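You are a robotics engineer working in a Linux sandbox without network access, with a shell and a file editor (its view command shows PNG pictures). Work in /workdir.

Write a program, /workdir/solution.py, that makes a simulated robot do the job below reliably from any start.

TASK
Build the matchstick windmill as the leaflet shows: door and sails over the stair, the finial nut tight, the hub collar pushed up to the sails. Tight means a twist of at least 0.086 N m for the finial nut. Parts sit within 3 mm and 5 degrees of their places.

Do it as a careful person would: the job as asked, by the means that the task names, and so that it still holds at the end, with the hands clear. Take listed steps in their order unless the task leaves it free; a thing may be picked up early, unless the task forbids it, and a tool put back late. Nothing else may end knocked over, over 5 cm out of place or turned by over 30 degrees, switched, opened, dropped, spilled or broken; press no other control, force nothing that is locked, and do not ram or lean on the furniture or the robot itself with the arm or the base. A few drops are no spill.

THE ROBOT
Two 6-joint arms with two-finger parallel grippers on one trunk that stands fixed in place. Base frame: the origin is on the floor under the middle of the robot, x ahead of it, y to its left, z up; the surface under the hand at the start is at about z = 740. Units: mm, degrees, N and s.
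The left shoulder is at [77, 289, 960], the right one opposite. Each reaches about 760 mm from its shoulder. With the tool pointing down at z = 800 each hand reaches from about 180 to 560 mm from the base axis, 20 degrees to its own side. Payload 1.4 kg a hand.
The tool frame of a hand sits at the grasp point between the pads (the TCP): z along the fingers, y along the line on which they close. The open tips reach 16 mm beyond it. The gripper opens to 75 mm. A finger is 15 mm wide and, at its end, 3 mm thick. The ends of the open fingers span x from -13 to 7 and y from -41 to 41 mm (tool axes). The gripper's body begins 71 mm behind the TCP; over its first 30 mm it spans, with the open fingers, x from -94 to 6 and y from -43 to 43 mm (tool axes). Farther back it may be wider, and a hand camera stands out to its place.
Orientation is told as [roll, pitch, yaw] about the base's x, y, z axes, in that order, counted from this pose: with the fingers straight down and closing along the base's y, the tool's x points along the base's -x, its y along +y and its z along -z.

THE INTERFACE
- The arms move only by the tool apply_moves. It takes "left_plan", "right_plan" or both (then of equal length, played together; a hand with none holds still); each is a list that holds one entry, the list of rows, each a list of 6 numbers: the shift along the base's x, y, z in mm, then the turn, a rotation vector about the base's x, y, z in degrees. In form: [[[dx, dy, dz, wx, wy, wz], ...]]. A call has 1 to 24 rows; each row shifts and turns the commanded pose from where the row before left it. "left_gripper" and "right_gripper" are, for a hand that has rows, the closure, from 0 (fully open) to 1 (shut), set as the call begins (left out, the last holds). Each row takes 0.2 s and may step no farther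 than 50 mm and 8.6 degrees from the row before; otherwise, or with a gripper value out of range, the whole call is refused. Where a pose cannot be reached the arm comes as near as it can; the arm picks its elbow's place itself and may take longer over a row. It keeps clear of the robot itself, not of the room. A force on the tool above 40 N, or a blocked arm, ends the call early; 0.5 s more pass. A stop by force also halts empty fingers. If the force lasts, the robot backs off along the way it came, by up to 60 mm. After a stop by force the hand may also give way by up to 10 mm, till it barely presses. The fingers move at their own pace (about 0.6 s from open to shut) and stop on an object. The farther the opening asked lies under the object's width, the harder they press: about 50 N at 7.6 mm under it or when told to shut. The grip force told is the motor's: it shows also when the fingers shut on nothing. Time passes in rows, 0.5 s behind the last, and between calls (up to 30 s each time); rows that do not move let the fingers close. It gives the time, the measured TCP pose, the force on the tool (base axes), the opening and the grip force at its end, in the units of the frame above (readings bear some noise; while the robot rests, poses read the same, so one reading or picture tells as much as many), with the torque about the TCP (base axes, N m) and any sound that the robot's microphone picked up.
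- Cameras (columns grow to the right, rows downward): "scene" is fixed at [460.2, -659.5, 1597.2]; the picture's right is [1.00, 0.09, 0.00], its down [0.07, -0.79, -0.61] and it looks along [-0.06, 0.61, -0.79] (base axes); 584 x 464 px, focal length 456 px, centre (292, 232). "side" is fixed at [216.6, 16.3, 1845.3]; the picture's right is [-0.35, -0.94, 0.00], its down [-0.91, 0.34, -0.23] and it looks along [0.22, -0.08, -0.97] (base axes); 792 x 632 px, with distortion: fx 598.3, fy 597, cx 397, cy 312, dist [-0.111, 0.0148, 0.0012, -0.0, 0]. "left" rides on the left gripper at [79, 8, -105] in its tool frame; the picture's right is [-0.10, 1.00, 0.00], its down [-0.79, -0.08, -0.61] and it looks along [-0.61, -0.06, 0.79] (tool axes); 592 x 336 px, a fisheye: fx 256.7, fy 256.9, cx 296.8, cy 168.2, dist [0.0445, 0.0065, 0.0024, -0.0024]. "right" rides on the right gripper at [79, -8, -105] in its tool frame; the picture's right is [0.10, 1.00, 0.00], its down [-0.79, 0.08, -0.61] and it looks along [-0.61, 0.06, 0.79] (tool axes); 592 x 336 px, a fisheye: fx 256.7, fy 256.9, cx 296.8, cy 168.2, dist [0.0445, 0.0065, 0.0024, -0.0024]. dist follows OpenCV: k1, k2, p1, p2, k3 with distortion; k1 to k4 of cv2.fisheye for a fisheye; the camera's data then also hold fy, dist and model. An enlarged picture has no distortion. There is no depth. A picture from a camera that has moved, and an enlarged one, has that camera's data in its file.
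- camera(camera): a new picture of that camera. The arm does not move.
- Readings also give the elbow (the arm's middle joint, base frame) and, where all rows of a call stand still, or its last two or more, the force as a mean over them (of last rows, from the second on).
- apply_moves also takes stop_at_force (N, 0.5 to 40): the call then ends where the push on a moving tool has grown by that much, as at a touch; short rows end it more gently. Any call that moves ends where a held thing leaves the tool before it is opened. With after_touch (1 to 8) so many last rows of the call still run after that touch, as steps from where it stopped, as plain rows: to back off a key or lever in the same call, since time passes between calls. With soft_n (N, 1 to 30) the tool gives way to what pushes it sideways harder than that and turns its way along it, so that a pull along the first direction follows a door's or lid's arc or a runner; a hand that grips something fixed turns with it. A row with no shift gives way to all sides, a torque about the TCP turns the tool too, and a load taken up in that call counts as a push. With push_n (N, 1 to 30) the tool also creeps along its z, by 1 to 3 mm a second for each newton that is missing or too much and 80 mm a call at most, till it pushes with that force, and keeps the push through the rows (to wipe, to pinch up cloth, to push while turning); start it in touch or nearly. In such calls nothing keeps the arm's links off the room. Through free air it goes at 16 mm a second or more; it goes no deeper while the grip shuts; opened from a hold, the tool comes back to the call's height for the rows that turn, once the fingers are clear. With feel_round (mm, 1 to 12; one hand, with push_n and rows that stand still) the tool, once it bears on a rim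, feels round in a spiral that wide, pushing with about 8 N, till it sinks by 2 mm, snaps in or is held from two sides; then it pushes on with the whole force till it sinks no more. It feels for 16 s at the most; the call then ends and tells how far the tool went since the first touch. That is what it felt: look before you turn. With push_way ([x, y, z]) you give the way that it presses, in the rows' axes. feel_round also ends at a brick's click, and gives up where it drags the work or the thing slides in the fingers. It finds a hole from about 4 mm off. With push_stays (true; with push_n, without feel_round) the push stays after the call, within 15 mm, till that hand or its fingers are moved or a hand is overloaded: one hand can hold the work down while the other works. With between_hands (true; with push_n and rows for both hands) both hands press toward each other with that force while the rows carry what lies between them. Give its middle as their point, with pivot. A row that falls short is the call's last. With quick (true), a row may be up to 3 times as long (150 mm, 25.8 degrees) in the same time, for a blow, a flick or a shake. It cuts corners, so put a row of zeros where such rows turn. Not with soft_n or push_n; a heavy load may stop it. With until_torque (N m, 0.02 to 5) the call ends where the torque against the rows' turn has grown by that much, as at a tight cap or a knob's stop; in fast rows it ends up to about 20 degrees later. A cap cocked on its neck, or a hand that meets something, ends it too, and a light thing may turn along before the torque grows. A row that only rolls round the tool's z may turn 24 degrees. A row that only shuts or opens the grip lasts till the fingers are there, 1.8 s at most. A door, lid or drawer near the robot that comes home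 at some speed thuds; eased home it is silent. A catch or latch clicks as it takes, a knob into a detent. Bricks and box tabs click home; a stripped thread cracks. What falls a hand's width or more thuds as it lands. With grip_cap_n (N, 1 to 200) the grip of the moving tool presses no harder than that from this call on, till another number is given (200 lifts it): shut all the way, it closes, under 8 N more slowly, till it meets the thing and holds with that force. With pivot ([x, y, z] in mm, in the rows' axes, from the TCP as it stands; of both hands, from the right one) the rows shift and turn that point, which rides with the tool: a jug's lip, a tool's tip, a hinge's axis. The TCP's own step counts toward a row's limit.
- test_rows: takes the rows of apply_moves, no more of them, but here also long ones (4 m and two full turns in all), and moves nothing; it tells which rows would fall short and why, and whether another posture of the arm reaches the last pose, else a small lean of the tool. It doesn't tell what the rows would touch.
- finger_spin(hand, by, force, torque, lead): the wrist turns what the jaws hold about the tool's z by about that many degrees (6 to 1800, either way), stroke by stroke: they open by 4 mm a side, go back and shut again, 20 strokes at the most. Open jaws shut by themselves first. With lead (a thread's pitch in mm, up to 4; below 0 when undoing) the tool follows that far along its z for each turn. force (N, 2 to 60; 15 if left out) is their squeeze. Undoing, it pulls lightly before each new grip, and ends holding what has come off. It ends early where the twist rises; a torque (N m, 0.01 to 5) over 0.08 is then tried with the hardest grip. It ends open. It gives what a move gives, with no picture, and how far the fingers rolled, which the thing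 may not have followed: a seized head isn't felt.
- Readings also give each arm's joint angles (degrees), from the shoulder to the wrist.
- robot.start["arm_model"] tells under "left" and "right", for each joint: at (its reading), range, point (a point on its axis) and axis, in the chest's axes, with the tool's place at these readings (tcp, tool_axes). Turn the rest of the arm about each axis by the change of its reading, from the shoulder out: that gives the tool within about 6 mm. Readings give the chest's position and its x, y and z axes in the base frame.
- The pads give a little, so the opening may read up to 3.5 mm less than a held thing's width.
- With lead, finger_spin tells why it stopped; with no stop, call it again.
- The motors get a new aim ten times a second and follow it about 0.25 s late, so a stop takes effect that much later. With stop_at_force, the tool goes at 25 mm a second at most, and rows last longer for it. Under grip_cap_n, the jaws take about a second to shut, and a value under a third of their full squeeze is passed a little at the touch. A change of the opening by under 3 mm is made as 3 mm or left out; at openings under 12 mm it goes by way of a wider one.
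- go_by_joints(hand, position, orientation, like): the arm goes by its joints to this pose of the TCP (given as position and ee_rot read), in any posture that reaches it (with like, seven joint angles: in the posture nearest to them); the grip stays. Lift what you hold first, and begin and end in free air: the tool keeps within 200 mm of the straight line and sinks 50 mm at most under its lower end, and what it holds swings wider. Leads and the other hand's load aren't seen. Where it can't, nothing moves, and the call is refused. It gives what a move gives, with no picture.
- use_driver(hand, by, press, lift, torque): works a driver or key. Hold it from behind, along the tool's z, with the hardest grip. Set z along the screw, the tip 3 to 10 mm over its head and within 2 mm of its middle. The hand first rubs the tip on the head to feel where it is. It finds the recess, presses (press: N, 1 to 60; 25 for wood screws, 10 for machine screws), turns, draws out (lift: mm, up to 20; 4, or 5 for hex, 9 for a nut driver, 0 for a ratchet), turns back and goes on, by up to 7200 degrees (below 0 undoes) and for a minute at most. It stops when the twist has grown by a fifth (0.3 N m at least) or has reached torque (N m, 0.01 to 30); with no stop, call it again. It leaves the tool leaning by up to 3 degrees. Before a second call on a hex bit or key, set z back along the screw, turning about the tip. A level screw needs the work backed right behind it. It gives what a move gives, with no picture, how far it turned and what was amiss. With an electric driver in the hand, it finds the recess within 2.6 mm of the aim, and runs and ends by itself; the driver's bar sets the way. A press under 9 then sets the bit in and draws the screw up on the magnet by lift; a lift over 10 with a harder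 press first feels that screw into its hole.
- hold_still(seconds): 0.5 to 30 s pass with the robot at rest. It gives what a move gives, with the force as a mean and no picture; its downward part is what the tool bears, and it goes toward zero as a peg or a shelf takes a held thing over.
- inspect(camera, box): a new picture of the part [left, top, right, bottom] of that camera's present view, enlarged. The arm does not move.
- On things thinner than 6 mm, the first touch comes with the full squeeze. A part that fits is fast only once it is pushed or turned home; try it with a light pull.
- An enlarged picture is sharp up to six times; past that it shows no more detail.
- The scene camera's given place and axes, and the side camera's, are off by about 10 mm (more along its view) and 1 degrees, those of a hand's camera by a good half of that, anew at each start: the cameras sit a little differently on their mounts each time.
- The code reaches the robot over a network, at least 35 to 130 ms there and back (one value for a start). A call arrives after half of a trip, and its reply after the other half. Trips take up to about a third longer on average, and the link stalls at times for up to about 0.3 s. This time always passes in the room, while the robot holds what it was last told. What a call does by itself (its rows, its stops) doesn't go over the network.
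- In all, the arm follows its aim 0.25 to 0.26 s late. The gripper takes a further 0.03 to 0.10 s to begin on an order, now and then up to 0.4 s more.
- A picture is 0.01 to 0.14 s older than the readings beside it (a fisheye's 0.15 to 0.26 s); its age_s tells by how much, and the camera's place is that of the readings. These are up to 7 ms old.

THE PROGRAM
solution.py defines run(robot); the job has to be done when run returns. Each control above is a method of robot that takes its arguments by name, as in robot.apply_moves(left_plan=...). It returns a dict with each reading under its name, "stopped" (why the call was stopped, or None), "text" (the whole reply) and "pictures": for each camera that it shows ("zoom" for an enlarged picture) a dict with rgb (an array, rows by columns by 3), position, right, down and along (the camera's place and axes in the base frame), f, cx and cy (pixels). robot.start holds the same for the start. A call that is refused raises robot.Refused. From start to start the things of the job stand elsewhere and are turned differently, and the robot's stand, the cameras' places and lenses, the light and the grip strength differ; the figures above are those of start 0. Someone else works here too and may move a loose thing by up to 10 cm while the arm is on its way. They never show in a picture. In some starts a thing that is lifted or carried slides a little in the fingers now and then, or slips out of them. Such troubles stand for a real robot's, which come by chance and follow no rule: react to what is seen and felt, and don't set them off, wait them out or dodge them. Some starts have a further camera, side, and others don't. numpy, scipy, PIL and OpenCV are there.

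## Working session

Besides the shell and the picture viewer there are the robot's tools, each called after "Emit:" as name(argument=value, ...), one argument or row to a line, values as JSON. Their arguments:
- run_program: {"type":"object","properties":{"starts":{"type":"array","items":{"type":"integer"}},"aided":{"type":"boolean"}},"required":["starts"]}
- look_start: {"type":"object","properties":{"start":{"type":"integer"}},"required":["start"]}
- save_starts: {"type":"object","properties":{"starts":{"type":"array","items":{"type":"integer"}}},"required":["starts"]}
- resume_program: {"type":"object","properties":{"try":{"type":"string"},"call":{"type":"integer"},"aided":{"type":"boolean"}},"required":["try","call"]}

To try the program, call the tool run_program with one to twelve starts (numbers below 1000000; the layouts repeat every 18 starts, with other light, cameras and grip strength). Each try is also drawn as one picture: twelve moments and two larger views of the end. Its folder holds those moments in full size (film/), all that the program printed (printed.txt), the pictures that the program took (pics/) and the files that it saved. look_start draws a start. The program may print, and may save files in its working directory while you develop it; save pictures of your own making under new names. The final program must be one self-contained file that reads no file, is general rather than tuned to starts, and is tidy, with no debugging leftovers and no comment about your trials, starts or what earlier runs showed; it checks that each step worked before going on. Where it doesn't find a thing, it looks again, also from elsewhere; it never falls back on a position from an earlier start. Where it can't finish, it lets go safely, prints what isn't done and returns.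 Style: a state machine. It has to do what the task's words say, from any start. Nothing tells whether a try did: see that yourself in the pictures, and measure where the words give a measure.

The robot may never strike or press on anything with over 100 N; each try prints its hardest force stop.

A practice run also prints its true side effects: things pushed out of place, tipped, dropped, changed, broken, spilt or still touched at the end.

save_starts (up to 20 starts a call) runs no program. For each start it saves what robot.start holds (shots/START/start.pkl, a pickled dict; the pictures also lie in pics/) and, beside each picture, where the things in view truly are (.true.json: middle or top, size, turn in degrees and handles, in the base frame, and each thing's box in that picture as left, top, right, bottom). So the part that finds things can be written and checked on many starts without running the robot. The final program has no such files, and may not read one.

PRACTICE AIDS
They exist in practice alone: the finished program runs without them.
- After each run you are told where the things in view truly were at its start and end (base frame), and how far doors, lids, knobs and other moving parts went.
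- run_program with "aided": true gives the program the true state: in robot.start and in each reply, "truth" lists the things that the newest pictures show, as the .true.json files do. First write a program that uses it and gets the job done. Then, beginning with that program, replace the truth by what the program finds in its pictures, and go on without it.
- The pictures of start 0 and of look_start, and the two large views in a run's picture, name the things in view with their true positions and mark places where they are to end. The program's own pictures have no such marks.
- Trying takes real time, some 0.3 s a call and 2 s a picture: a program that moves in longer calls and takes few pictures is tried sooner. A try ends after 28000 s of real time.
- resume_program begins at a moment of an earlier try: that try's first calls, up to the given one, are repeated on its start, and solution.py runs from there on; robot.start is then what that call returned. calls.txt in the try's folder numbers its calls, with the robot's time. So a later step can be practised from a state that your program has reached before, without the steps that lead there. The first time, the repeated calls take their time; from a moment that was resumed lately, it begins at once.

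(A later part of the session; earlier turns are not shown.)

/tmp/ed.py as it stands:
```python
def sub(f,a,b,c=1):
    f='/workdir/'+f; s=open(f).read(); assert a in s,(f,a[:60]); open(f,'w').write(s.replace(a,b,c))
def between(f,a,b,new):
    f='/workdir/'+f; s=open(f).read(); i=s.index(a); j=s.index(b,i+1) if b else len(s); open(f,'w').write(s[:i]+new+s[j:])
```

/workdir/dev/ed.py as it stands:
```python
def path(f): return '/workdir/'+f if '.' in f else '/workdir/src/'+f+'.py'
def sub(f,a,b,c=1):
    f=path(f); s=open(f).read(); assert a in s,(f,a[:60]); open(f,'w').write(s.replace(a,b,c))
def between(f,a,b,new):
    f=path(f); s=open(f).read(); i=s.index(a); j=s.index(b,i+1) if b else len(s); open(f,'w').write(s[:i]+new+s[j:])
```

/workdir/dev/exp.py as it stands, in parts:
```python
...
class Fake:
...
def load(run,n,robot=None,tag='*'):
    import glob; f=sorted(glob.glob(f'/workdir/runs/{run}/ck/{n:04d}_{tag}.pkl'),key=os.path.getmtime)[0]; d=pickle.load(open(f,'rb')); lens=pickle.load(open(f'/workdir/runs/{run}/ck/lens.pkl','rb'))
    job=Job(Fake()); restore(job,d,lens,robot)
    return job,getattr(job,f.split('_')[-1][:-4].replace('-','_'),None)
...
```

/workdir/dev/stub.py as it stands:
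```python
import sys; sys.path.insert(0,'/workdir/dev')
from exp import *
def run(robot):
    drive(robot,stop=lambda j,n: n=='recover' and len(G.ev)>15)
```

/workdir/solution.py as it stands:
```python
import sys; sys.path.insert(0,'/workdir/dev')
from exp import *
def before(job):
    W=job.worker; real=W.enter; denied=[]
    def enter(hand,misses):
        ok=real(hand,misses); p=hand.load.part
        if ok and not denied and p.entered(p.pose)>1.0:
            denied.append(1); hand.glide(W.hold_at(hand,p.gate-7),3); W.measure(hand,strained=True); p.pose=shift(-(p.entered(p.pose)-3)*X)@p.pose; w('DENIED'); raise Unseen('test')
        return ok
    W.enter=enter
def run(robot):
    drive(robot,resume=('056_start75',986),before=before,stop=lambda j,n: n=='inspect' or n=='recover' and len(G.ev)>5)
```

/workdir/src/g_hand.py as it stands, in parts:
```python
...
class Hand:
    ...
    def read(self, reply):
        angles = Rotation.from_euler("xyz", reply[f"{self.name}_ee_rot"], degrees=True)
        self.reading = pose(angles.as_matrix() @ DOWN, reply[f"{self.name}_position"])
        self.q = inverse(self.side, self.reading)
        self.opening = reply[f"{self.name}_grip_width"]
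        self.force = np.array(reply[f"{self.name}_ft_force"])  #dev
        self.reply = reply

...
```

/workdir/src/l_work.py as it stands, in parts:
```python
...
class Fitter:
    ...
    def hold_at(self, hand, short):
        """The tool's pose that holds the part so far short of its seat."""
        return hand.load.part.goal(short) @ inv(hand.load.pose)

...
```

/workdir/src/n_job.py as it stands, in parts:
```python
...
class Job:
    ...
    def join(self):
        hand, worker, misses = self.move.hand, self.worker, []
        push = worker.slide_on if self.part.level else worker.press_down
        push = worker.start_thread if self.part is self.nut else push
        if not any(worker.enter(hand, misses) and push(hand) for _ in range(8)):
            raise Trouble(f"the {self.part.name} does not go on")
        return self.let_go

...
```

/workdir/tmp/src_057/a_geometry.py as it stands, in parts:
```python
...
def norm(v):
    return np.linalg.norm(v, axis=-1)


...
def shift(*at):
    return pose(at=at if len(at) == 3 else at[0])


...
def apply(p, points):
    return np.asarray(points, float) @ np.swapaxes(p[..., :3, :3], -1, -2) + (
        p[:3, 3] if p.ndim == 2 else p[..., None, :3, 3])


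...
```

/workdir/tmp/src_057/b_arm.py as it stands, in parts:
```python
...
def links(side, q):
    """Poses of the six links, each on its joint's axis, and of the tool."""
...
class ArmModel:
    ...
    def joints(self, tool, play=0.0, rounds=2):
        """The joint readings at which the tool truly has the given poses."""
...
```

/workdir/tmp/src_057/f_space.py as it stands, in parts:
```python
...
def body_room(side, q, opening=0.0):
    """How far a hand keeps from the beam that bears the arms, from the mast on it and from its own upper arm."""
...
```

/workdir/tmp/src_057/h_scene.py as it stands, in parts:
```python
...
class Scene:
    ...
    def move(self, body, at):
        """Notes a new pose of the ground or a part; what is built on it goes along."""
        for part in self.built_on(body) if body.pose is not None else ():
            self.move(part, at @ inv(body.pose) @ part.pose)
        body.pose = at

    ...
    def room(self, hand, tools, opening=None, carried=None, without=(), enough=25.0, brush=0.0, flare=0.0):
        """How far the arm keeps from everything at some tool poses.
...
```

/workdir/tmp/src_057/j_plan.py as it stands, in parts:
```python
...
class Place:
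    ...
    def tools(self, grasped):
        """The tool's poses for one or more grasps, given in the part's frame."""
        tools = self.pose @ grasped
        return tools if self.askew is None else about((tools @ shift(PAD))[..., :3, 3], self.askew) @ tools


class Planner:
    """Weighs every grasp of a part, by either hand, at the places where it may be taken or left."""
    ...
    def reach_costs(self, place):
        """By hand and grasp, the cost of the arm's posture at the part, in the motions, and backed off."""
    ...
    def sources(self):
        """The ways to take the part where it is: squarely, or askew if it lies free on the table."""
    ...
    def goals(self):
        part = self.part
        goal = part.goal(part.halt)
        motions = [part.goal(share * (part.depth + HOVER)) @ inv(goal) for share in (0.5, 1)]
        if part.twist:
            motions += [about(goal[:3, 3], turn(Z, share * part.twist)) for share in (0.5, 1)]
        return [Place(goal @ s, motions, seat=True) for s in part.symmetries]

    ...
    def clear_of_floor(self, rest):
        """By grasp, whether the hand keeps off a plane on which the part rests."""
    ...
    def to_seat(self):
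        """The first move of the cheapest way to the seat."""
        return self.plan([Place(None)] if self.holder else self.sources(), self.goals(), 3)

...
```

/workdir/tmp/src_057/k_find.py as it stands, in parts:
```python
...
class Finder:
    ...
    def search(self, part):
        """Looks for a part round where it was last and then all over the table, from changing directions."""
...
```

```bash
cd /workdir; sed -n '/DENIED/,$p' runs/060_start75/log.txt | cut -c1-200
```

```text
1003 DENIED
1003 !! test enter<<genexpr><join<run
1003 == recover hub collar 68s
1003 == look_again hub collar 68s
1008  joint own [0.1 -0.1 0.0|0.0 0.0 -0.0] 0.92 par [0.2 0.3 0.2|-0.3 -0.8 -0.6] 0.87 hand [0.1 0.0 -0.0|-0.0 -0.0 -0.0] 0.68 1.0 0.7 0.0 0.8 0.7 0.6
1008  load [0.0 -0.0 -0.0|0.0 -0.6 -0.2] s0.92 c0.7 n1 cam 0.81/409 0.73/357
1008  joint own [-0.0 -0.1 -0.1|0.0 0.3 -0.0] 0.92 par [0.2 0.3 0.1|-0.3 -0.7 -0.6] 0.86 hand [0.1 0.0 -0.0|0.0 -0.0 -0.0] 0.68 1.0 0.7 0.0 0.8 0.7 0.6
1008   rel [-1.3 0.2 -4.3|0.4 0.4 0.3]
1010 == plan hub collar 106s
1010  plan R cost 20.4 w 22 open None 38 lean 33 q [  73.   52.   53.   66.  120. -108.]
1010 == present hub collar 107s
1015  joint own [0.2 0.1 0.6|0.0 -0.6 -0.3] 0.88 par [-0.7 0.1 0.0|0.0 0.4 -0.1] 0.89 hand [0.0 0.1 -0.0|-0.0 -0.0 -0.0] 0.70 1.0 0.0 0.0 0.8 0.7 0.5
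1015  load [0.2 0.0 0.5|0.1 -0.8 -0.2] s0.88 c1.0 n1 cam 0.78/461 0.74/257
1015  joint own [0.0 0.1 0.1|0.0 0.0 -0.3] 0.88 par [-0.6 0.0 0.1|-0.0 0.3 -0.1] 0.85 hand [0.0 0.2 -0.0|-0.0 -0.0 -0.0] 0.70 1.0 0.0 0.0 0.8 0.7 0.5
1015   rel [-7.9 -1.1 0.9|-0.1 0.5 0.2]
1015 == join hub collar 122s
1018  joint own [1.0 -0.2 0.7|0.0 -0.7 0.1] 0.72 par [-0.3 0.1 0.1|0.2 0.4 0.3] 0.90 hand [0.2 -0.1 0.0|0.0 0.0 -0.0] 0.52 1.0 0.0 0.0 0.9 0.7 0.6
1018   rel [-4.2 -0.4 2.9|0.3 -0.3 0.5]
1029  peck 4.0 [-1.1  4.1 -0.3]
1031  joint own [-1.2 -0.0 -0.4|-0.0 0.7 -0.1] 0.67 par [3.2 -0.0 0.5|0.1 1.2 1.8] 0.92 hand [0.6 0.7 0.2|-0.1 -0.4 -0.0] 0.69 1.0 0.0 0.0 0.9 0.7 0.6
1031   rel* [-0.5 1.1 -5.3|1.9 1.0 -2.8]
1031  entered -0.5 5.4
1034  joint own [0.1 -0.1 -0.7|-0.0 -0.2 -0.1] 0.83 par [0.6 -0.1 -0.0|0.1 0.3 1.8] 0.77 hand [0.0 -0.1 -0.2|-0.0 0.0 -0.0] 0.65 1.0 0.0 0.0 0.4 0.4 0.3
1034  joint own [0.1 -0.0 -0.7|-0.0 -0.0 -0.1] 0.85 par [0.6 0.1 -0.0|0.2 0.4 2.1] 0.88 hand [0.0 -0.1 -0.2|-0.0 0.0 -0.0] 0.62 1.0 0.0 0.0 0.7 0.7 0.6
1034   rel [-5.9 3.5 0.9|0.3 -0.7 -2.1]
1038  peck 3.7 [0.9 4.5 0.7]
1040  joint own [-0.2 -0.0 0.3|0.0 0.1 -0.3] 0.83 par [0.0 0.1 -0.0|0.3 0.1 0.5] 0.94 hand [-0.6 0.4 -0.4|-0.2 -0.2 0.1] 0.70 1.0 0.0 0.0 0.7 0.6 0.6
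1040   rel* [3.0 -0.2 -0.1|0.2 -1.4 -4.4]
1040  entered 3.0 0.2
1043  joint own [-0.3 -0.1 0.2|0.0 0.1 -0.1] 0.80 par [-0.8 -0.0 -0.3|0.1 2.0 -2.5] 0.55 hand [-0.7 0.6 -0.5|0.1 -0.2 -0.0] 0.71 1.0 0.0 0.0 0.8 0.7 0.6
1043   rel* [7.9 1.7 0.9|0.9 -1.2 -0.9]
1043  push 7.3 0.8 [-2.3 -8.1 -2. ]
1046  joint own [0.1 0.0 -0.3|0.0 -0.3 -0.3] 0.80 par [-0.5 0.1 -0.1|0.3 0.9 -1.5] 0.86 hand [-1.0 0.2 -0.3|-0.1 -0.1 0.2] 0.76 1.0 0.0 0.0 0.7 0.7 0.6
1046   rel* [10.3 1.3 1.1|0.6 -0.9 -2.0]
1046  push 4.6 0.5 [-1.8 -7.2 -0.8]
1046 == let_go hub collar 228s
1050  joint own [0.2 2.4 -2.5|0.4 -1.3 -3.3] 0.81 par [0.3 -0.2 0.1|0.1 -0.9 -1.6] 0.84 1.0 0.0 0.0 0.6 0.7 0.2
1050  seat 4.5 aside 1.5 abs [-2.6 -1.8 -3.1|0.4 -1.7 -0.3]
1050 == nudge hub collar 248s
1058  joint own [0.7 1.8 -1.6|-0.6 -1.0 -1.5] 0.94 par [0.4 0.8 -0.0|-0.1 0.2 -0.7] 0.93 1.0 1.0 0.0 0.8 0.7 0.6
1058  seat 4.2 aside 1.6 abs [-1.9 -0.5 -3.2|-0.5 -2.3 -0.1]
1065  joint own [-0.3 -0.2 -1.7|-0.4 -1.9 -0.5] 0.85 par [0.3 -0.2 -0.0|0.1 0.0 -0.4] 0.90 1.0 1.0 0.0 0.9 0.8 0.6
1065  seat 0.6 aside 1.5 abs [1.9 -0.9 -3.1|-0.4 -3.0 0.3]
1066 == accept hub collar 288s
1066 == inspect hub collar 288s
```

```bash
cd /workdir; export OMP_NUM_THREADS=1 OPENBLAS_NUM_THREADS=1; cat > dev/t63.py <<'EOF'
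from exp import *
job,st=load('055_start70',823,tag='join'); S=job.scene; hand=job.move.hand; part=hand.load.part; W=job.worker
for s in (0,15,29.5,34,41.5):
    t=W.hold_at(hand,s); q=hand.model.joints(t); print(s,t[:3,3],t[:3,2].round(2).tolist(),t[:3,0].round(2).tolist(),q/DEG,'room',body_room(hand.side,q).round(1),'backed',body_room(hand.side,hand.model.joints(t@shift(0,0,-42))).round(1))
for n in list(range(824,836))+[844]:
    nm,k,d=pickle.load(open(f'/workdir/runs/055_start70/r/{n:04d}.pkl','rb'))
    if nm=='apply_moves': hand.read(d); print(n,hand.q/DEG,body_room(hand.side,hand.q).round(1),d['right_position'])
EOF
cd dev; python3 t63.py; cd ..; python3 dev/t54.py 055_start70 824 836 right | tail -8;  grep -h " plan " runs/055_start70/log.txt | tail -22 | cut -c1-110
```

```text
0 [402.   67.2 916.2] [0.99, 0.15, 0.01] [0.15, -0.99, 0.0] [ 68.7  48.7 112.8 -72.5 149.6 -87.1] room 49.4 backed 34.4
15 [387.   67.6 916. ] [0.99, 0.15, 0.01] [0.15, -0.99, 0.0] [ 70.7  48.1 114.2 -73.2 151.5 -87. ] room 41.8 backed 34.1
29.5 [372.5  68.  915.9] [0.99, 0.15, 0.01] [0.15, -0.99, 0.0] [ 72.6  47.6 115.4 -73.8 153.4 -86.9] room 36.7 backed 34.2
34 [368.   68.1 915.9] [0.99, 0.15, 0.01] [0.15, -0.99, 0.0] [ 73.2  47.5 115.7 -74.  154.  -86.9] room 35.7 backed 34.2
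41.5 [360.5  68.3 915.8] [0.99, 0.15, 0.01] [0.15, -0.99, 0.0] [ 74.2  47.3 116.2 -74.2 155.  -86.8] room 34.6 backed 34.3
824 [ 73.   48.5 117.3 -79.  152.5 -90.1] 29.8 [351.3, 79.0, 918.5]
827 [ 73.   48.5 117.  -75.7 152.1 -89. ] 26.6 [351.5, 81.8, 912.4]
828 [ 73.1  48.5 116.8 -76.4 152.3 -88.9] 27.8 [351.2, 82.0, 914.2]
829 [ 73.2  48.5 116.6 -75.6 152.4 -88.7] 27.4 [350.8, 82.9, 913.3]
830 [ 73.1  48.5 116.7 -76.9 152.2 -88.8] 29.1 [351.2, 83.2, 915.9]
831 [ 71.6  48.6 116.6 -75.6 152.4 -88.7] 30.5 [361.7, 74.6, 913.1]
834 [ 72.5  48.9 116.6 -78.1 152.3 -90.3] 29.1 [355.3, 79.2, 916.5]
844 [ 73.7  48.6 117.  -77.8 154.  -89.3] 27.9 [346.7, 79.2, 916.0]
824 [ 73.   48.5 117.3 -79.  152.5 -90.1] [-0.5  1.7  1.1 -3.4 -1.8 -2.2] cmd [ 72.6  50.2 118.3 -82.4 150.7 -92.3]
827 [ 73.   48.5 117.  -75.7 152.1 -89. ] [-0.   0.   0.2 -3.  -1.7 -1.1] cmd [ 73.   48.5 117.3 -78.7 150.3 -90.1]
828 [ 73.1  48.5 116.8 -76.4 152.3 -88.9] [-0.1 -0.   0.4 -3.1 -2.  -1.2] cmd [ 73.   48.5 117.3 -79.5 150.3 -90.1]
829 [ 73.2  48.5 116.6 -75.6 152.4 -88.7] [-0.2  0.   0.6 -4.3 -2.2 -1.4] cmd [ 73.   48.5 117.3 -79.8 150.2 -90.1]
830 [ 73.1  48.5 116.7 -76.9 152.2 -88.8] [-0.1  0.   0.6 -3.6 -2.  -1.3] cmd [ 73.   48.5 117.3 -80.4 150.2 -90.1]
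831 [ 71.6  48.6 116.6 -75.6 152.4 -88.7] [-0.4 -0.   0.7 -1.5 -0.4 -1.4] cmd [ 71.2  48.5 117.3 -77.1 152.  -90.1]
834 [ 72.5  48.9 116.6 -78.1 152.3 -90.3] [ 0.8  2.8  1.2 -7.5 -1.5 -4.4] cmd [ 73.3  51.8 117.8 -85.7 150.8 -94.6]
808 == plan red sail 2262s
808  plan R cost 23.8 w 23.5 open 29.5 39.5 lean 90 q [ 69.  48. 112. -70. 150. -86.]
817 == plan red sail 2283s
817  plan R cost 15.0 w 23.5 open None 39.5 lean 90 q [ 69.  48. 112. -70. 150. -86.]
839 == plan red sail 2344s
839  plan R cost 20.7 w 23.5 open None 39.5 lean 91 q [ 69.  49. 113. -74. 150. -88.]
848 == plan red sail 2363s
848  plan R cost 29.5 w 23.5 open None 39.5 lean 91 q [ 68.  48. 115. -74. 147. -87.]
931 == plan blue sail 2608s
931  plan L cost 2.1 w 5 open 21 21 lean 50 q [ 19.   9. 107.  38.  44. -60.]
941 == plan blue sail 2632s
941  plan L cost 0.0 w 5 open None 21 lean 47 q [ 20.  10. 104.  42.  47. -61.]
945 == plan blue sail 2653s
945  plan L cost 0.1 w 5 open None 21 lean 50 q [ 20.   9. 107.  38.  44. -60.]
1005 == plan hub collar 2870s
1005  plan RL cost 20.2 w 22 open 38 38 lean 10 q [ 28.  35. 108.  37.  78. -90.]
1016 == plan hub collar 2893s
1016  plan RL cost 18.5 w 22 open None 38 lean 13 q [ 26.  35. 107.  38.  76. -91.]
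1032 == plan hub collar 2928s
1032  plan L cost 4.5 w 22 open 38 38 lean 50 q [ 49.  -1. 128.  11. 126.  38.]
1044 == plan hub collar 2947s
1044  plan L cost 1.3 w 22 open None 38 lean 52 q [ 49.  -1. 129.   9. 128.  38.]
```

```bash
cd /workdir; export OMP_NUM_THREADS=1 OPENBLAS_NUM_THREADS=1; grep -l "meet the robot" runs/*/log.txt | wc -l; cat > dev/t64.py <<'EOF'
from exp import *
import glob
job=Job(Fake())
def parts(side,q,opening=0):
    frames = links(side, q)
    fingers = [(x, sign * (opening / 2 + y), z, 19) for x, y, z in ((-28, 7, -10), (-64, 22, -46)) for sign in (-1, 1)]
    balls = np.vstack([BODY_BALLS[[0, 3, 12, 15, 16, 18, -2, -1]], [(0, y, -70, 14) for y in (-50, 50)], fingers])
    centres = np.concatenate([apply(frames[6], balls[:, :3]), apply(frames[3], LINK_BALLS[3][:, :3]), apply(frames[2], LINK_BALLS[2][-2:, :3])], -2)
    radii = np.r_[balls[:, 3], LINK_BALLS[3][:, 3],LINK_BALLS[2][-2:, 3]]
    beam = norm(np.maximum(np.abs(centres - BEAM_MIDDLE) - BEAM_SIZE / 2, 0))-radii
    mast = norm(centres[..., :2] - MAST_PLACE) - MAST_RADIUS-radii
    arm = (norm(centres[..., None, :] - apply(frames[1], np.outer([-50, 0, 50, 100, 150], Z))[..., None, :, :]).min(-1)-40-radii)[:-2]
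    return ' '.join('%s %d:%.0f %d:%.0f'%(n,np.argsort(a)[0],np.sort(a)[0],np.argsort(a)[1],np.sort(a)[1]) for n,a in (('beam',beam),('mast',mast),('arm',arm)))
for f in sorted(glob.glob('/workdir/runs/*/log.txt')):
    for l in open(f):
        if 'meet the robot' in l:
            n=int(l.split()[0]); p=os.path.dirname(f)+'/r/%04d.pkl'%n
            if not os.path.exists(p): continue
            nm,k,d=pickle.load(open(p,'rb')); h=job.scene.hands['right' in l[:40]]; h.read(d)
            print(f.split('/')[3],n,h.name[0],(h.q/DEG).round(),parts(h.side,h.q,h.opening),l.strip()[-42:])
EOF
cd dev; python3 t64.py | tail -30
```

```text
6
040_start22 130 r [  50.   13.  129.   35.   62. -102.] beam 11:-4 13:9 mast 13:158 1:163 arm 13:172 15:173 t's body; short by 8.0 mm and 0.0 degrees)
040_start22 180 r [100. -14. 113.  84. 144.  81.] beam 7:158 6:161 mast 16:-13 14:24 arm 8:106 6:109 's body; short by 20.0 mm and 6.0 degrees)
045_start45 780 l [ 72.  64.  55.  32. 132.  44.] beam 6:-3 7:1 mast 17:198 18:228 arm 14:301 15:314 t's body; short by 5.0 mm and 0.0 degrees)
045_start45 783 l [ 72.  64.  55.  32. 132.  44.] beam 6:-3 7:1 mast 17:198 18:229 arm 14:301 15:314 's body; short by 11.0 mm and 0.0 degrees)
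045_start45 786 l [ 72.  64.  55.  32. 132.  44.] beam 6:-3 7:1 mast 17:198 18:228 arm 14:301 15:314 's body; short by 11.0 mm and 0.0 degrees)
045_start45 789 l [ 72.  64.  55.  32. 132.  44.] beam 6:-3 7:1 mast 17:198 18:228 arm 14:301 15:314 's body; short by 11.0 mm and 0.0 degrees)
045_start45 792 l [ 72.  64.  55.  32. 132.  44.] beam 6:-3 7:1 mast 17:198 18:228 arm 14:301 15:314 's body; short by 12.0 mm and 0.0 degrees)
047_start39 193 l [-75.  19. 134.  40.  66.  23.] beam 9:26 11:30 mast 7:396 6:406 arm 7:67 6:79 t's body; short by 9.0 mm and 2.0 degrees)
053_start57 229 l [-75.  20. 134.  39.  66.  23.] beam 9:26 11:31 mast 7:396 6:406 arm 7:67 6:79 t's body; short by 7.0 mm and 1.0 degrees)
053_start57 829 r [ 77.  51. 112. -73. 135. -88.] beam 18:14 15:22 mast 17:99 18:105 arm 14:200 16:220 t's body; short by 4.0 mm and 1.0 degrees)
055_start70 844 r [ 74.  49. 117. -78. 154. -89.] beam 18:17 15:28 mast 17:112 18:116 arm 14:188 6:198 t's body; short by 4.0 mm and 1.0 degrees)
055_start75 286 l [-68.   7. 128.  62.  66. -68.] beam 10:28 11:57 mast 8:422 10:425 arm 8:85 2:101 t's body; short by 7.0 mm and 5.0 degrees)
```

```bash
cd /workdir; export OMP_NUM_THREADS=1 OPENBLAS_NUM_THREADS=1; cat >> dev/t64.py <<'EOF'
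print()
for q,op in (([-75,19,134,40,66,23],None),([-68,7,128,62,66,-68],None)):
    f=links(1,np.radians(q))[6]; print(f[:3,3],f[:3,2].round(2),f[:3,0].round(2),[apply(f,p) for p in ((0,50,-70),(0,-50,-70),(-28,-44,-10),(-28,44,-10),(0,37,16),(0,-37,16))])
for r,n in (('047_start39',193),('055_start75',286)):
    print(pickle.load(open(f'/workdir/runs/{r}/r/{n:04d}.pkl','rb'))[2]['left_grip_width'], [l[:150] for l in open(f'/workdir/runs/{r}/log.txt') if l.startswith(str(n)+' ')])
EOF
cd dev; python3 t64.py | tail -4
```

```text
[187.6 454.2 814.4] [ 0.3 -0.3 -0.9] [ 0.1 -0.9  0.4] [array([117.2, 463.8, 862.8]), array([210.4, 487. , 890.5]), array([221.8, 493.3, 825.3]), array([139.7, 472.9, 800.9]), array([158.5, 440.7, 789.9]), array([227.5, 457.9, 810.4])]
[156.  456.6 864.1] [ 0.3 -0.4 -0.9] [-1.  -0.1 -0.2] [array([136.5, 530.1, 904.4]), array([136.7, 439.2, 946.1]), array([180.2, 423.9, 898.2]), array([180.1, 503.9, 861.5]), array([160.4, 483.8, 834.7]), array([160.5, 416.6, 865.6])]
62.3 ["193   <apply_moves> left hand out of reach, approached as far as the arm can: row 1 (row 1: the arm would meet the robot's body; short by 9.0 mm and 2"]
64.7 ["286   <apply_moves> left hand out of reach, approached as far as the arm can: row 7 (row 7: the arm would meet the robot's body; short by 7.0 mm and 5"]
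```

```bash
cd /workdir; export OMP_NUM_THREADS=1 OPENBLAS_NUM_THREADS=1; cat dev/plans.sh; bash dev/plans.sh > tmp/plans_before.txt 2>&1; cat > tmp/e7.py <<'EOF'
import sys; sys.path.insert(0,'/workdir/dev')
from ed import *
between('f_space','''    fingers = [(x, sign * (opening / 2 + y), z, 19)''','''    beam = norm(''','''    fingers = [(x, sign * (opening / 2 + y), z, radius) for sign in (-1, 1)
               for x, y, z, radius in ((-3, 3, 6, 16), (-28, 7, -10, 19), (-64, 22, -46, 19))]
    balls = np.vstack([BODY_BALLS[[0, 3, 12, 15, 16, 18, -2, -1]], [(0, y, -70, 14) for y in (-50, 50)], fingers])
    wrist = np.vstack([LINK_BALLS[3], (0, 0, 0, 52)])
    centres = np.concatenate([apply(frames[6], balls[:, :3]), apply(frames[3], wrist[:, :3])], -2)
    radii = np.r_[balls[:, 3], wrist[:, 3]]
''')
EOF
python3 tmp/e7.py; bash dev/plans.sh > tmp/plans_after.txt 2>&1; diff tmp/plans_before.txt tmp/plans_after.txt | cut -c1-260 | head -60
```

```text
export OMP_NUM_THREADS=1 OPENBLAS_NUM_THREADS=1; cd /workdir
python3 dev/t11.py 0 2 3 4 5 6 9 12 14 > tmp/o1.txt 2>&1 & python3 dev/t11.py 1 7 8 10 11 13 15 16 17 > tmp/o2.txt 2>&1; wait; tail -q -n +3 tmp/o1.txt tmp/o2.txt | sort -n
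1c1
< 0 [474.  30.] 6s roof:R18 fini:R26 <l8/0> <l12/0> <l12/0> <l12/0>
---
> 0 [474.  30.] 7s roof:R18 fini:R26 <l8/0> <l12/0> <l12/0> <l12/0>
4,5c4,5
< 3 [374. 180.] 17s head:RL12 roof:RL11 fini:L18 tail:L17 wind:LL6 <l8/0> red :R26 <l12/0> <l12/0> hub :R19 <l12/0>
< 4 [374.  30.] 8s wind:RL6 <l8/0> <l12/0> <l12/0> hub :RL7 <l12/0>
---
> 3 [374. 180.] 17s head:RL12 roof:RL11 fini:L18 tail:L17 wind:LL6 <l8/0> red :R30 <l12/0> <l12/0> hub :R19 <l12/0>
> 4 [374.  30.] 7s wind:RL6 <l8/0> <l12/0> <l12/0> hub :RL7 <l12/0>
10,11c10,11
< 9 [474. 130.] 38s head:R23 fini:RL30 tail:RL14 <l8/0> <l12/0> <l12/0> hub :RL6 <l12/0>
< 10 [524. 180.] 12s stai:LL5 head:RLL12 roof:RL12 fini:L13 tail:RL18 <l8/0> red :L26 <l12/0> <l12/0> <l12/0>
---
> 9 [474. 130.] 40s head:R23 fini:RL30 tail:RL14 <l8/0> <l12/0> <l12/0> hub :RL6 <l12/0>
> 10 [524. 180.] 13s stai:LL5 head:RLL12 roof:RL12 fini:L13 tail:RL18 <l8/0> red :L26 <l12/0> <l12/0> <l12/0>
16,18c16,18
< 15 [474. 130.] 16s door:LL6 roof:R23 fini:L23 tail:RL12 <l8/0> <l12/0> <l12/0> hub :RL6 <l12/0>
< 16 [424.  80.] 12s stai:L16 tail:R13 <l8/0> red :R26 <l12/0> <l12/0> hub :RL6 <l12/0>
< 17 [474.  30.] 8s head:R16 fini:R12 <l8/0> red :RR42 <l12/0> <l12/0> <l12/0>
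---
> 15 [474. 130.] 17s door:LL6 roof:R23 fini:L23 tail:RL12 <l8/0> <l12/0> <l12/0> hub :RL6 <l12/0>
> 16 [424.  80.] 12s stai:L16 tail:R13 <l8/0> red :R30 <l12/0> <l12/0> hub :RL6 <l12/0>
> 17 [474.  30.] 9s head:R16 fini:R12 <l8/0> red :RR46 <l12/0> <l12/0> <l12/0>
```

```bash
cd /workdir; export OMP_NUM_THREADS=1 OPENBLAS_NUM_THREADS=1; cat > dev/t65.py <<'EOF'
from exp import *
job,st=load(sys.argv[1],int(sys.argv[2]),tag='plan'); S=job.scene; part=job.part
pl=Planner(S,part); m=pl.to_seat(); T=m.target@m.grasp.tool; q=m.hand.model.joints(T)
print('chosen',''.join('LR'[h] for _,h,_ in pl.legs),pl.cost,m.grasp.width,m.grasp.cost,q/DEG,body_room(m.hand.side,q))
rest=part.rests[0][0]; ok=np.zeros(len(pl.tools),bool)
for s in part.symmetries: ok|=pl.clear_of_floor(rest@s)
R=[]
for pl_ in pl.goals():
    c=pl.reach_costs(pl_)
    for h in (0,1):
        for g in np.flatnonzero(np.isfinite(c[h])&ok): R.append((c[h,g]+pl.costs[g],h,g,pl_))
R.sort(key=lambda r:r[0]); seen=set()
for c,h,g,p in R[:120]:
    H=S.hands[h]; T=p.tools(pl.tools[g]); q=H.model.joints(T); key=tuple((q/DEG/6).round())
    if key in seen: continue
    seen.add(key); r=pl.room(H,pl.grasps[g],p)
    src=min(pl.reach_costs(s)[h,g]+(pl.room(H,pl.grasps[g],s)[0] if np.isfinite(pl.reach_costs(s)[h,g]) else 0) for s in pl.sources())
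    print('LR'[h],'%.1f'%c,'own %.1f room %.1f src %.1f'%(pl.costs[g],r[0],src),pl.grasps[g].width,'z',T[:3,2].round(2).tolist(),(q/DEG).round(),'body %.0f'%body_room(H.side,q))
    if len(seen)>16: break
EOF
cd dev; python3 t65.py 055_start70 808
```

```text
chosen R 32.37523354809656 23.5 13.173075708475885 [ 66.3  33.5 111.  -28.3 155.2  27.8] 74.67268511191827
L 1.6 own 1.5 room 1.9 src inf 5 z [-0.01, -0.17, -0.98] [ 31.  22.  88.  60.  82. -60.] body 212
L 1.7 own 1.7 room 1.7 src inf 5 z [-0.01, -0.34, -0.94] [ 27.  18.  94.  55.  72. -63.] body 202
L 1.8 own 1.8 room 1.2 src inf 5 z [-0.02, -0.5, -0.87] [ 22.  15.  99.  50.  62. -66.] body 193
L 1.8 own 1.8 room 3.0 src inf 5 z [-0.02, -0.5, -0.87] [ 32.  21.  92.  47.  65. -55.] body 205
L 1.9 own 1.7 room 2.8 src inf 5 z [-0.01, -0.34, -0.94] [ 36.  25.  84.  55.  74. -54.] body 214
L 1.9 own 1.9 room 3.0 src inf 5 z [-0.02, -0.64, -0.77] [ 28.  17. 100.  38.  55. -56.] body 192
L 1.9 own 1.9 room 0.4 src inf 5 z [-0.02, -0.64, -0.77] [  7.  18. 112.  42.  50.  97.] body 169
L 2.0 own 2.0 room 1.2 src inf 5 z [-0.02, -0.64, -0.77] [ 18.  14. 104.  45.  52. -69.] body 185
R 2.0 own 2.0 room 1.2 src inf 5 z [0.02, 0.64, -0.77] [ 38.  28.  86.  36.  59. -40.] body 209
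L 2.1 own 2.0 room 5.0 src inf 5 z [-0.03, -0.77, -0.64] [ 25.  15. 107.  29.  45. -56.] body 179
L 2.1 own 1.8 room 0.7 src inf 5 z [-0.02, -0.5, -0.87] [ 10.  16. 109.  47.  60. 101.] body 176
L 2.2 own 2.0 room 5.0 src inf 5 z [-0.03, -0.77, -0.64] [ 24.  15. 107.  29.  45. -56.] body 179
R 2.2 own 2.1 room 0.7 src inf 5 z [0.03, 0.77, -0.64] [ 36.  24.  97.  21.  51. -37.] body 196
L 2.2 own 2.1 room 0.7 src inf 5 z [-0.03, -0.77, -0.64] [ 14.  13. 108.  41.  42. -71.] body 177
R 2.3 own 2.0 room 5.0 src inf 5 z [0.03, 0.77, -0.64] [ 43.  33.  84.  21.  56. -30.] body 206
R 2.4 own 2.0 room 5.0 src inf 5 z [0.03, 0.77, -0.64] [ 43.  33.  84.  21.  55. -31.] body 206
L 2.5 own 2.5 room 0.0 src inf 5 z [-0.02, -0.5, -0.87] [  8.  16. 109.  48.  60.  98.] body 176
```

```bash
cd /workdir; for d in runs/04[4-9]_* runs/05[0-6]_*; do [ -f $d/log.txt ] || continue; python3 - $d <<'EOF'
import sys,re
d=sys.argv[1]; L=open(d+'/log.txt').read().split('\n'); on=False; out=[]; pk=0
for l in L:
    if ' == ' in l: on='red sail' in l; st=l.split()[2]
    if not on: continue
    if ' plan ' in l and 'cost' in l and 'None' in l: m=re.search(r'plan (\w+) cost (\S+) w (\S+) open \S+ (\S+) lean (\d+) q \[(.*)\]',l); out.append('%s/w%s/o%s/l%s/q3=%s'%(m[1],m[3],m[4],m[5],m[6].split()[2]))
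    if ' peck' in l: out.append('p')
    if '!!' in l: out.append('!'+l.split('!! ')[1][4:22].replace(' ','_'))
    if '== accept' in l: out.append('acc')
if any('w23.5' in o for o in out): print(d[5:],int(d.split('start')[1])%18,' '.join(out)[:330])
EOF
done
```

```text
047_start39 3 R/w23.5/o39.5/l90/q3=109. p p acc
050_start52 16 !red_sail_is_not_wh R/w23.5/o39.5/l90/q3=105. p p p p acc !red_sail_is_not_se acc
050_start53 17 !red_sail_is_not_wh RR/w23.5/o29.5/l41/q3=148. R/w23.5/o39.5/l90/q3=114. p acc
053_start57 3 R/w23.5/o39.5/l90/q3=109. p p !right_arm_fell_sho R/w23.5/o39.5/l90/q3=108. p p p p p p p p !red_sail_does_not_ R/w23.5/o39.5/l91/q3=108. p p p p p p p p !red_sail_does_not_ R/w23.5/o39.5/l90/q3=87. p acc
055_start70 16 R/w23.5/o39.5/l90/q3=112. p !right_arm_fell_sho R/w23.5/o39.5/l91/q3=113. !right_arm_fell_sho R/w23.5/o39.5/l91/q3=115. p p p acc
055_start71 17 RL/w23.5/o29.5/l41/q3=72. L/w23.5/o39.5/l90/q3=125. p !left_arm_fell_shor L/w23.5/o39.5/l90/q3=128. p acc
056_start75 3 R/w23.5/o29.5/l49/q3=66. !left_hand_finds_no R/w23.5/o29.5/l49/q3=66. !left_hand_finds_no R/w23.5/o29.5/l49/q3=66. !left_hand_finds_no R/w23.5/o29.5/l49/q3=67. !left_hand_finds_no R/w23.5/o29.5/l49/q3=67. !left_hand_finds_no R/w23.5/o29.5/l49/q3=67. !left_hand_finds_no R/w23.5/o39.5/l90/q3=91. p acc
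```

```bash
cd /workdir; export OMP_NUM_THREADS=1 OPENBLAS_NUM_THREADS=1; python3 build.py; cp dev/stub.py solution.py; cp -r src tmp/src_061; rm -rf runs/05[5-9]_*/pics runs/060*/pics 2>/dev/null
```

```text
unused names: []
unused members: []
long lines: 0 lines 3535
```

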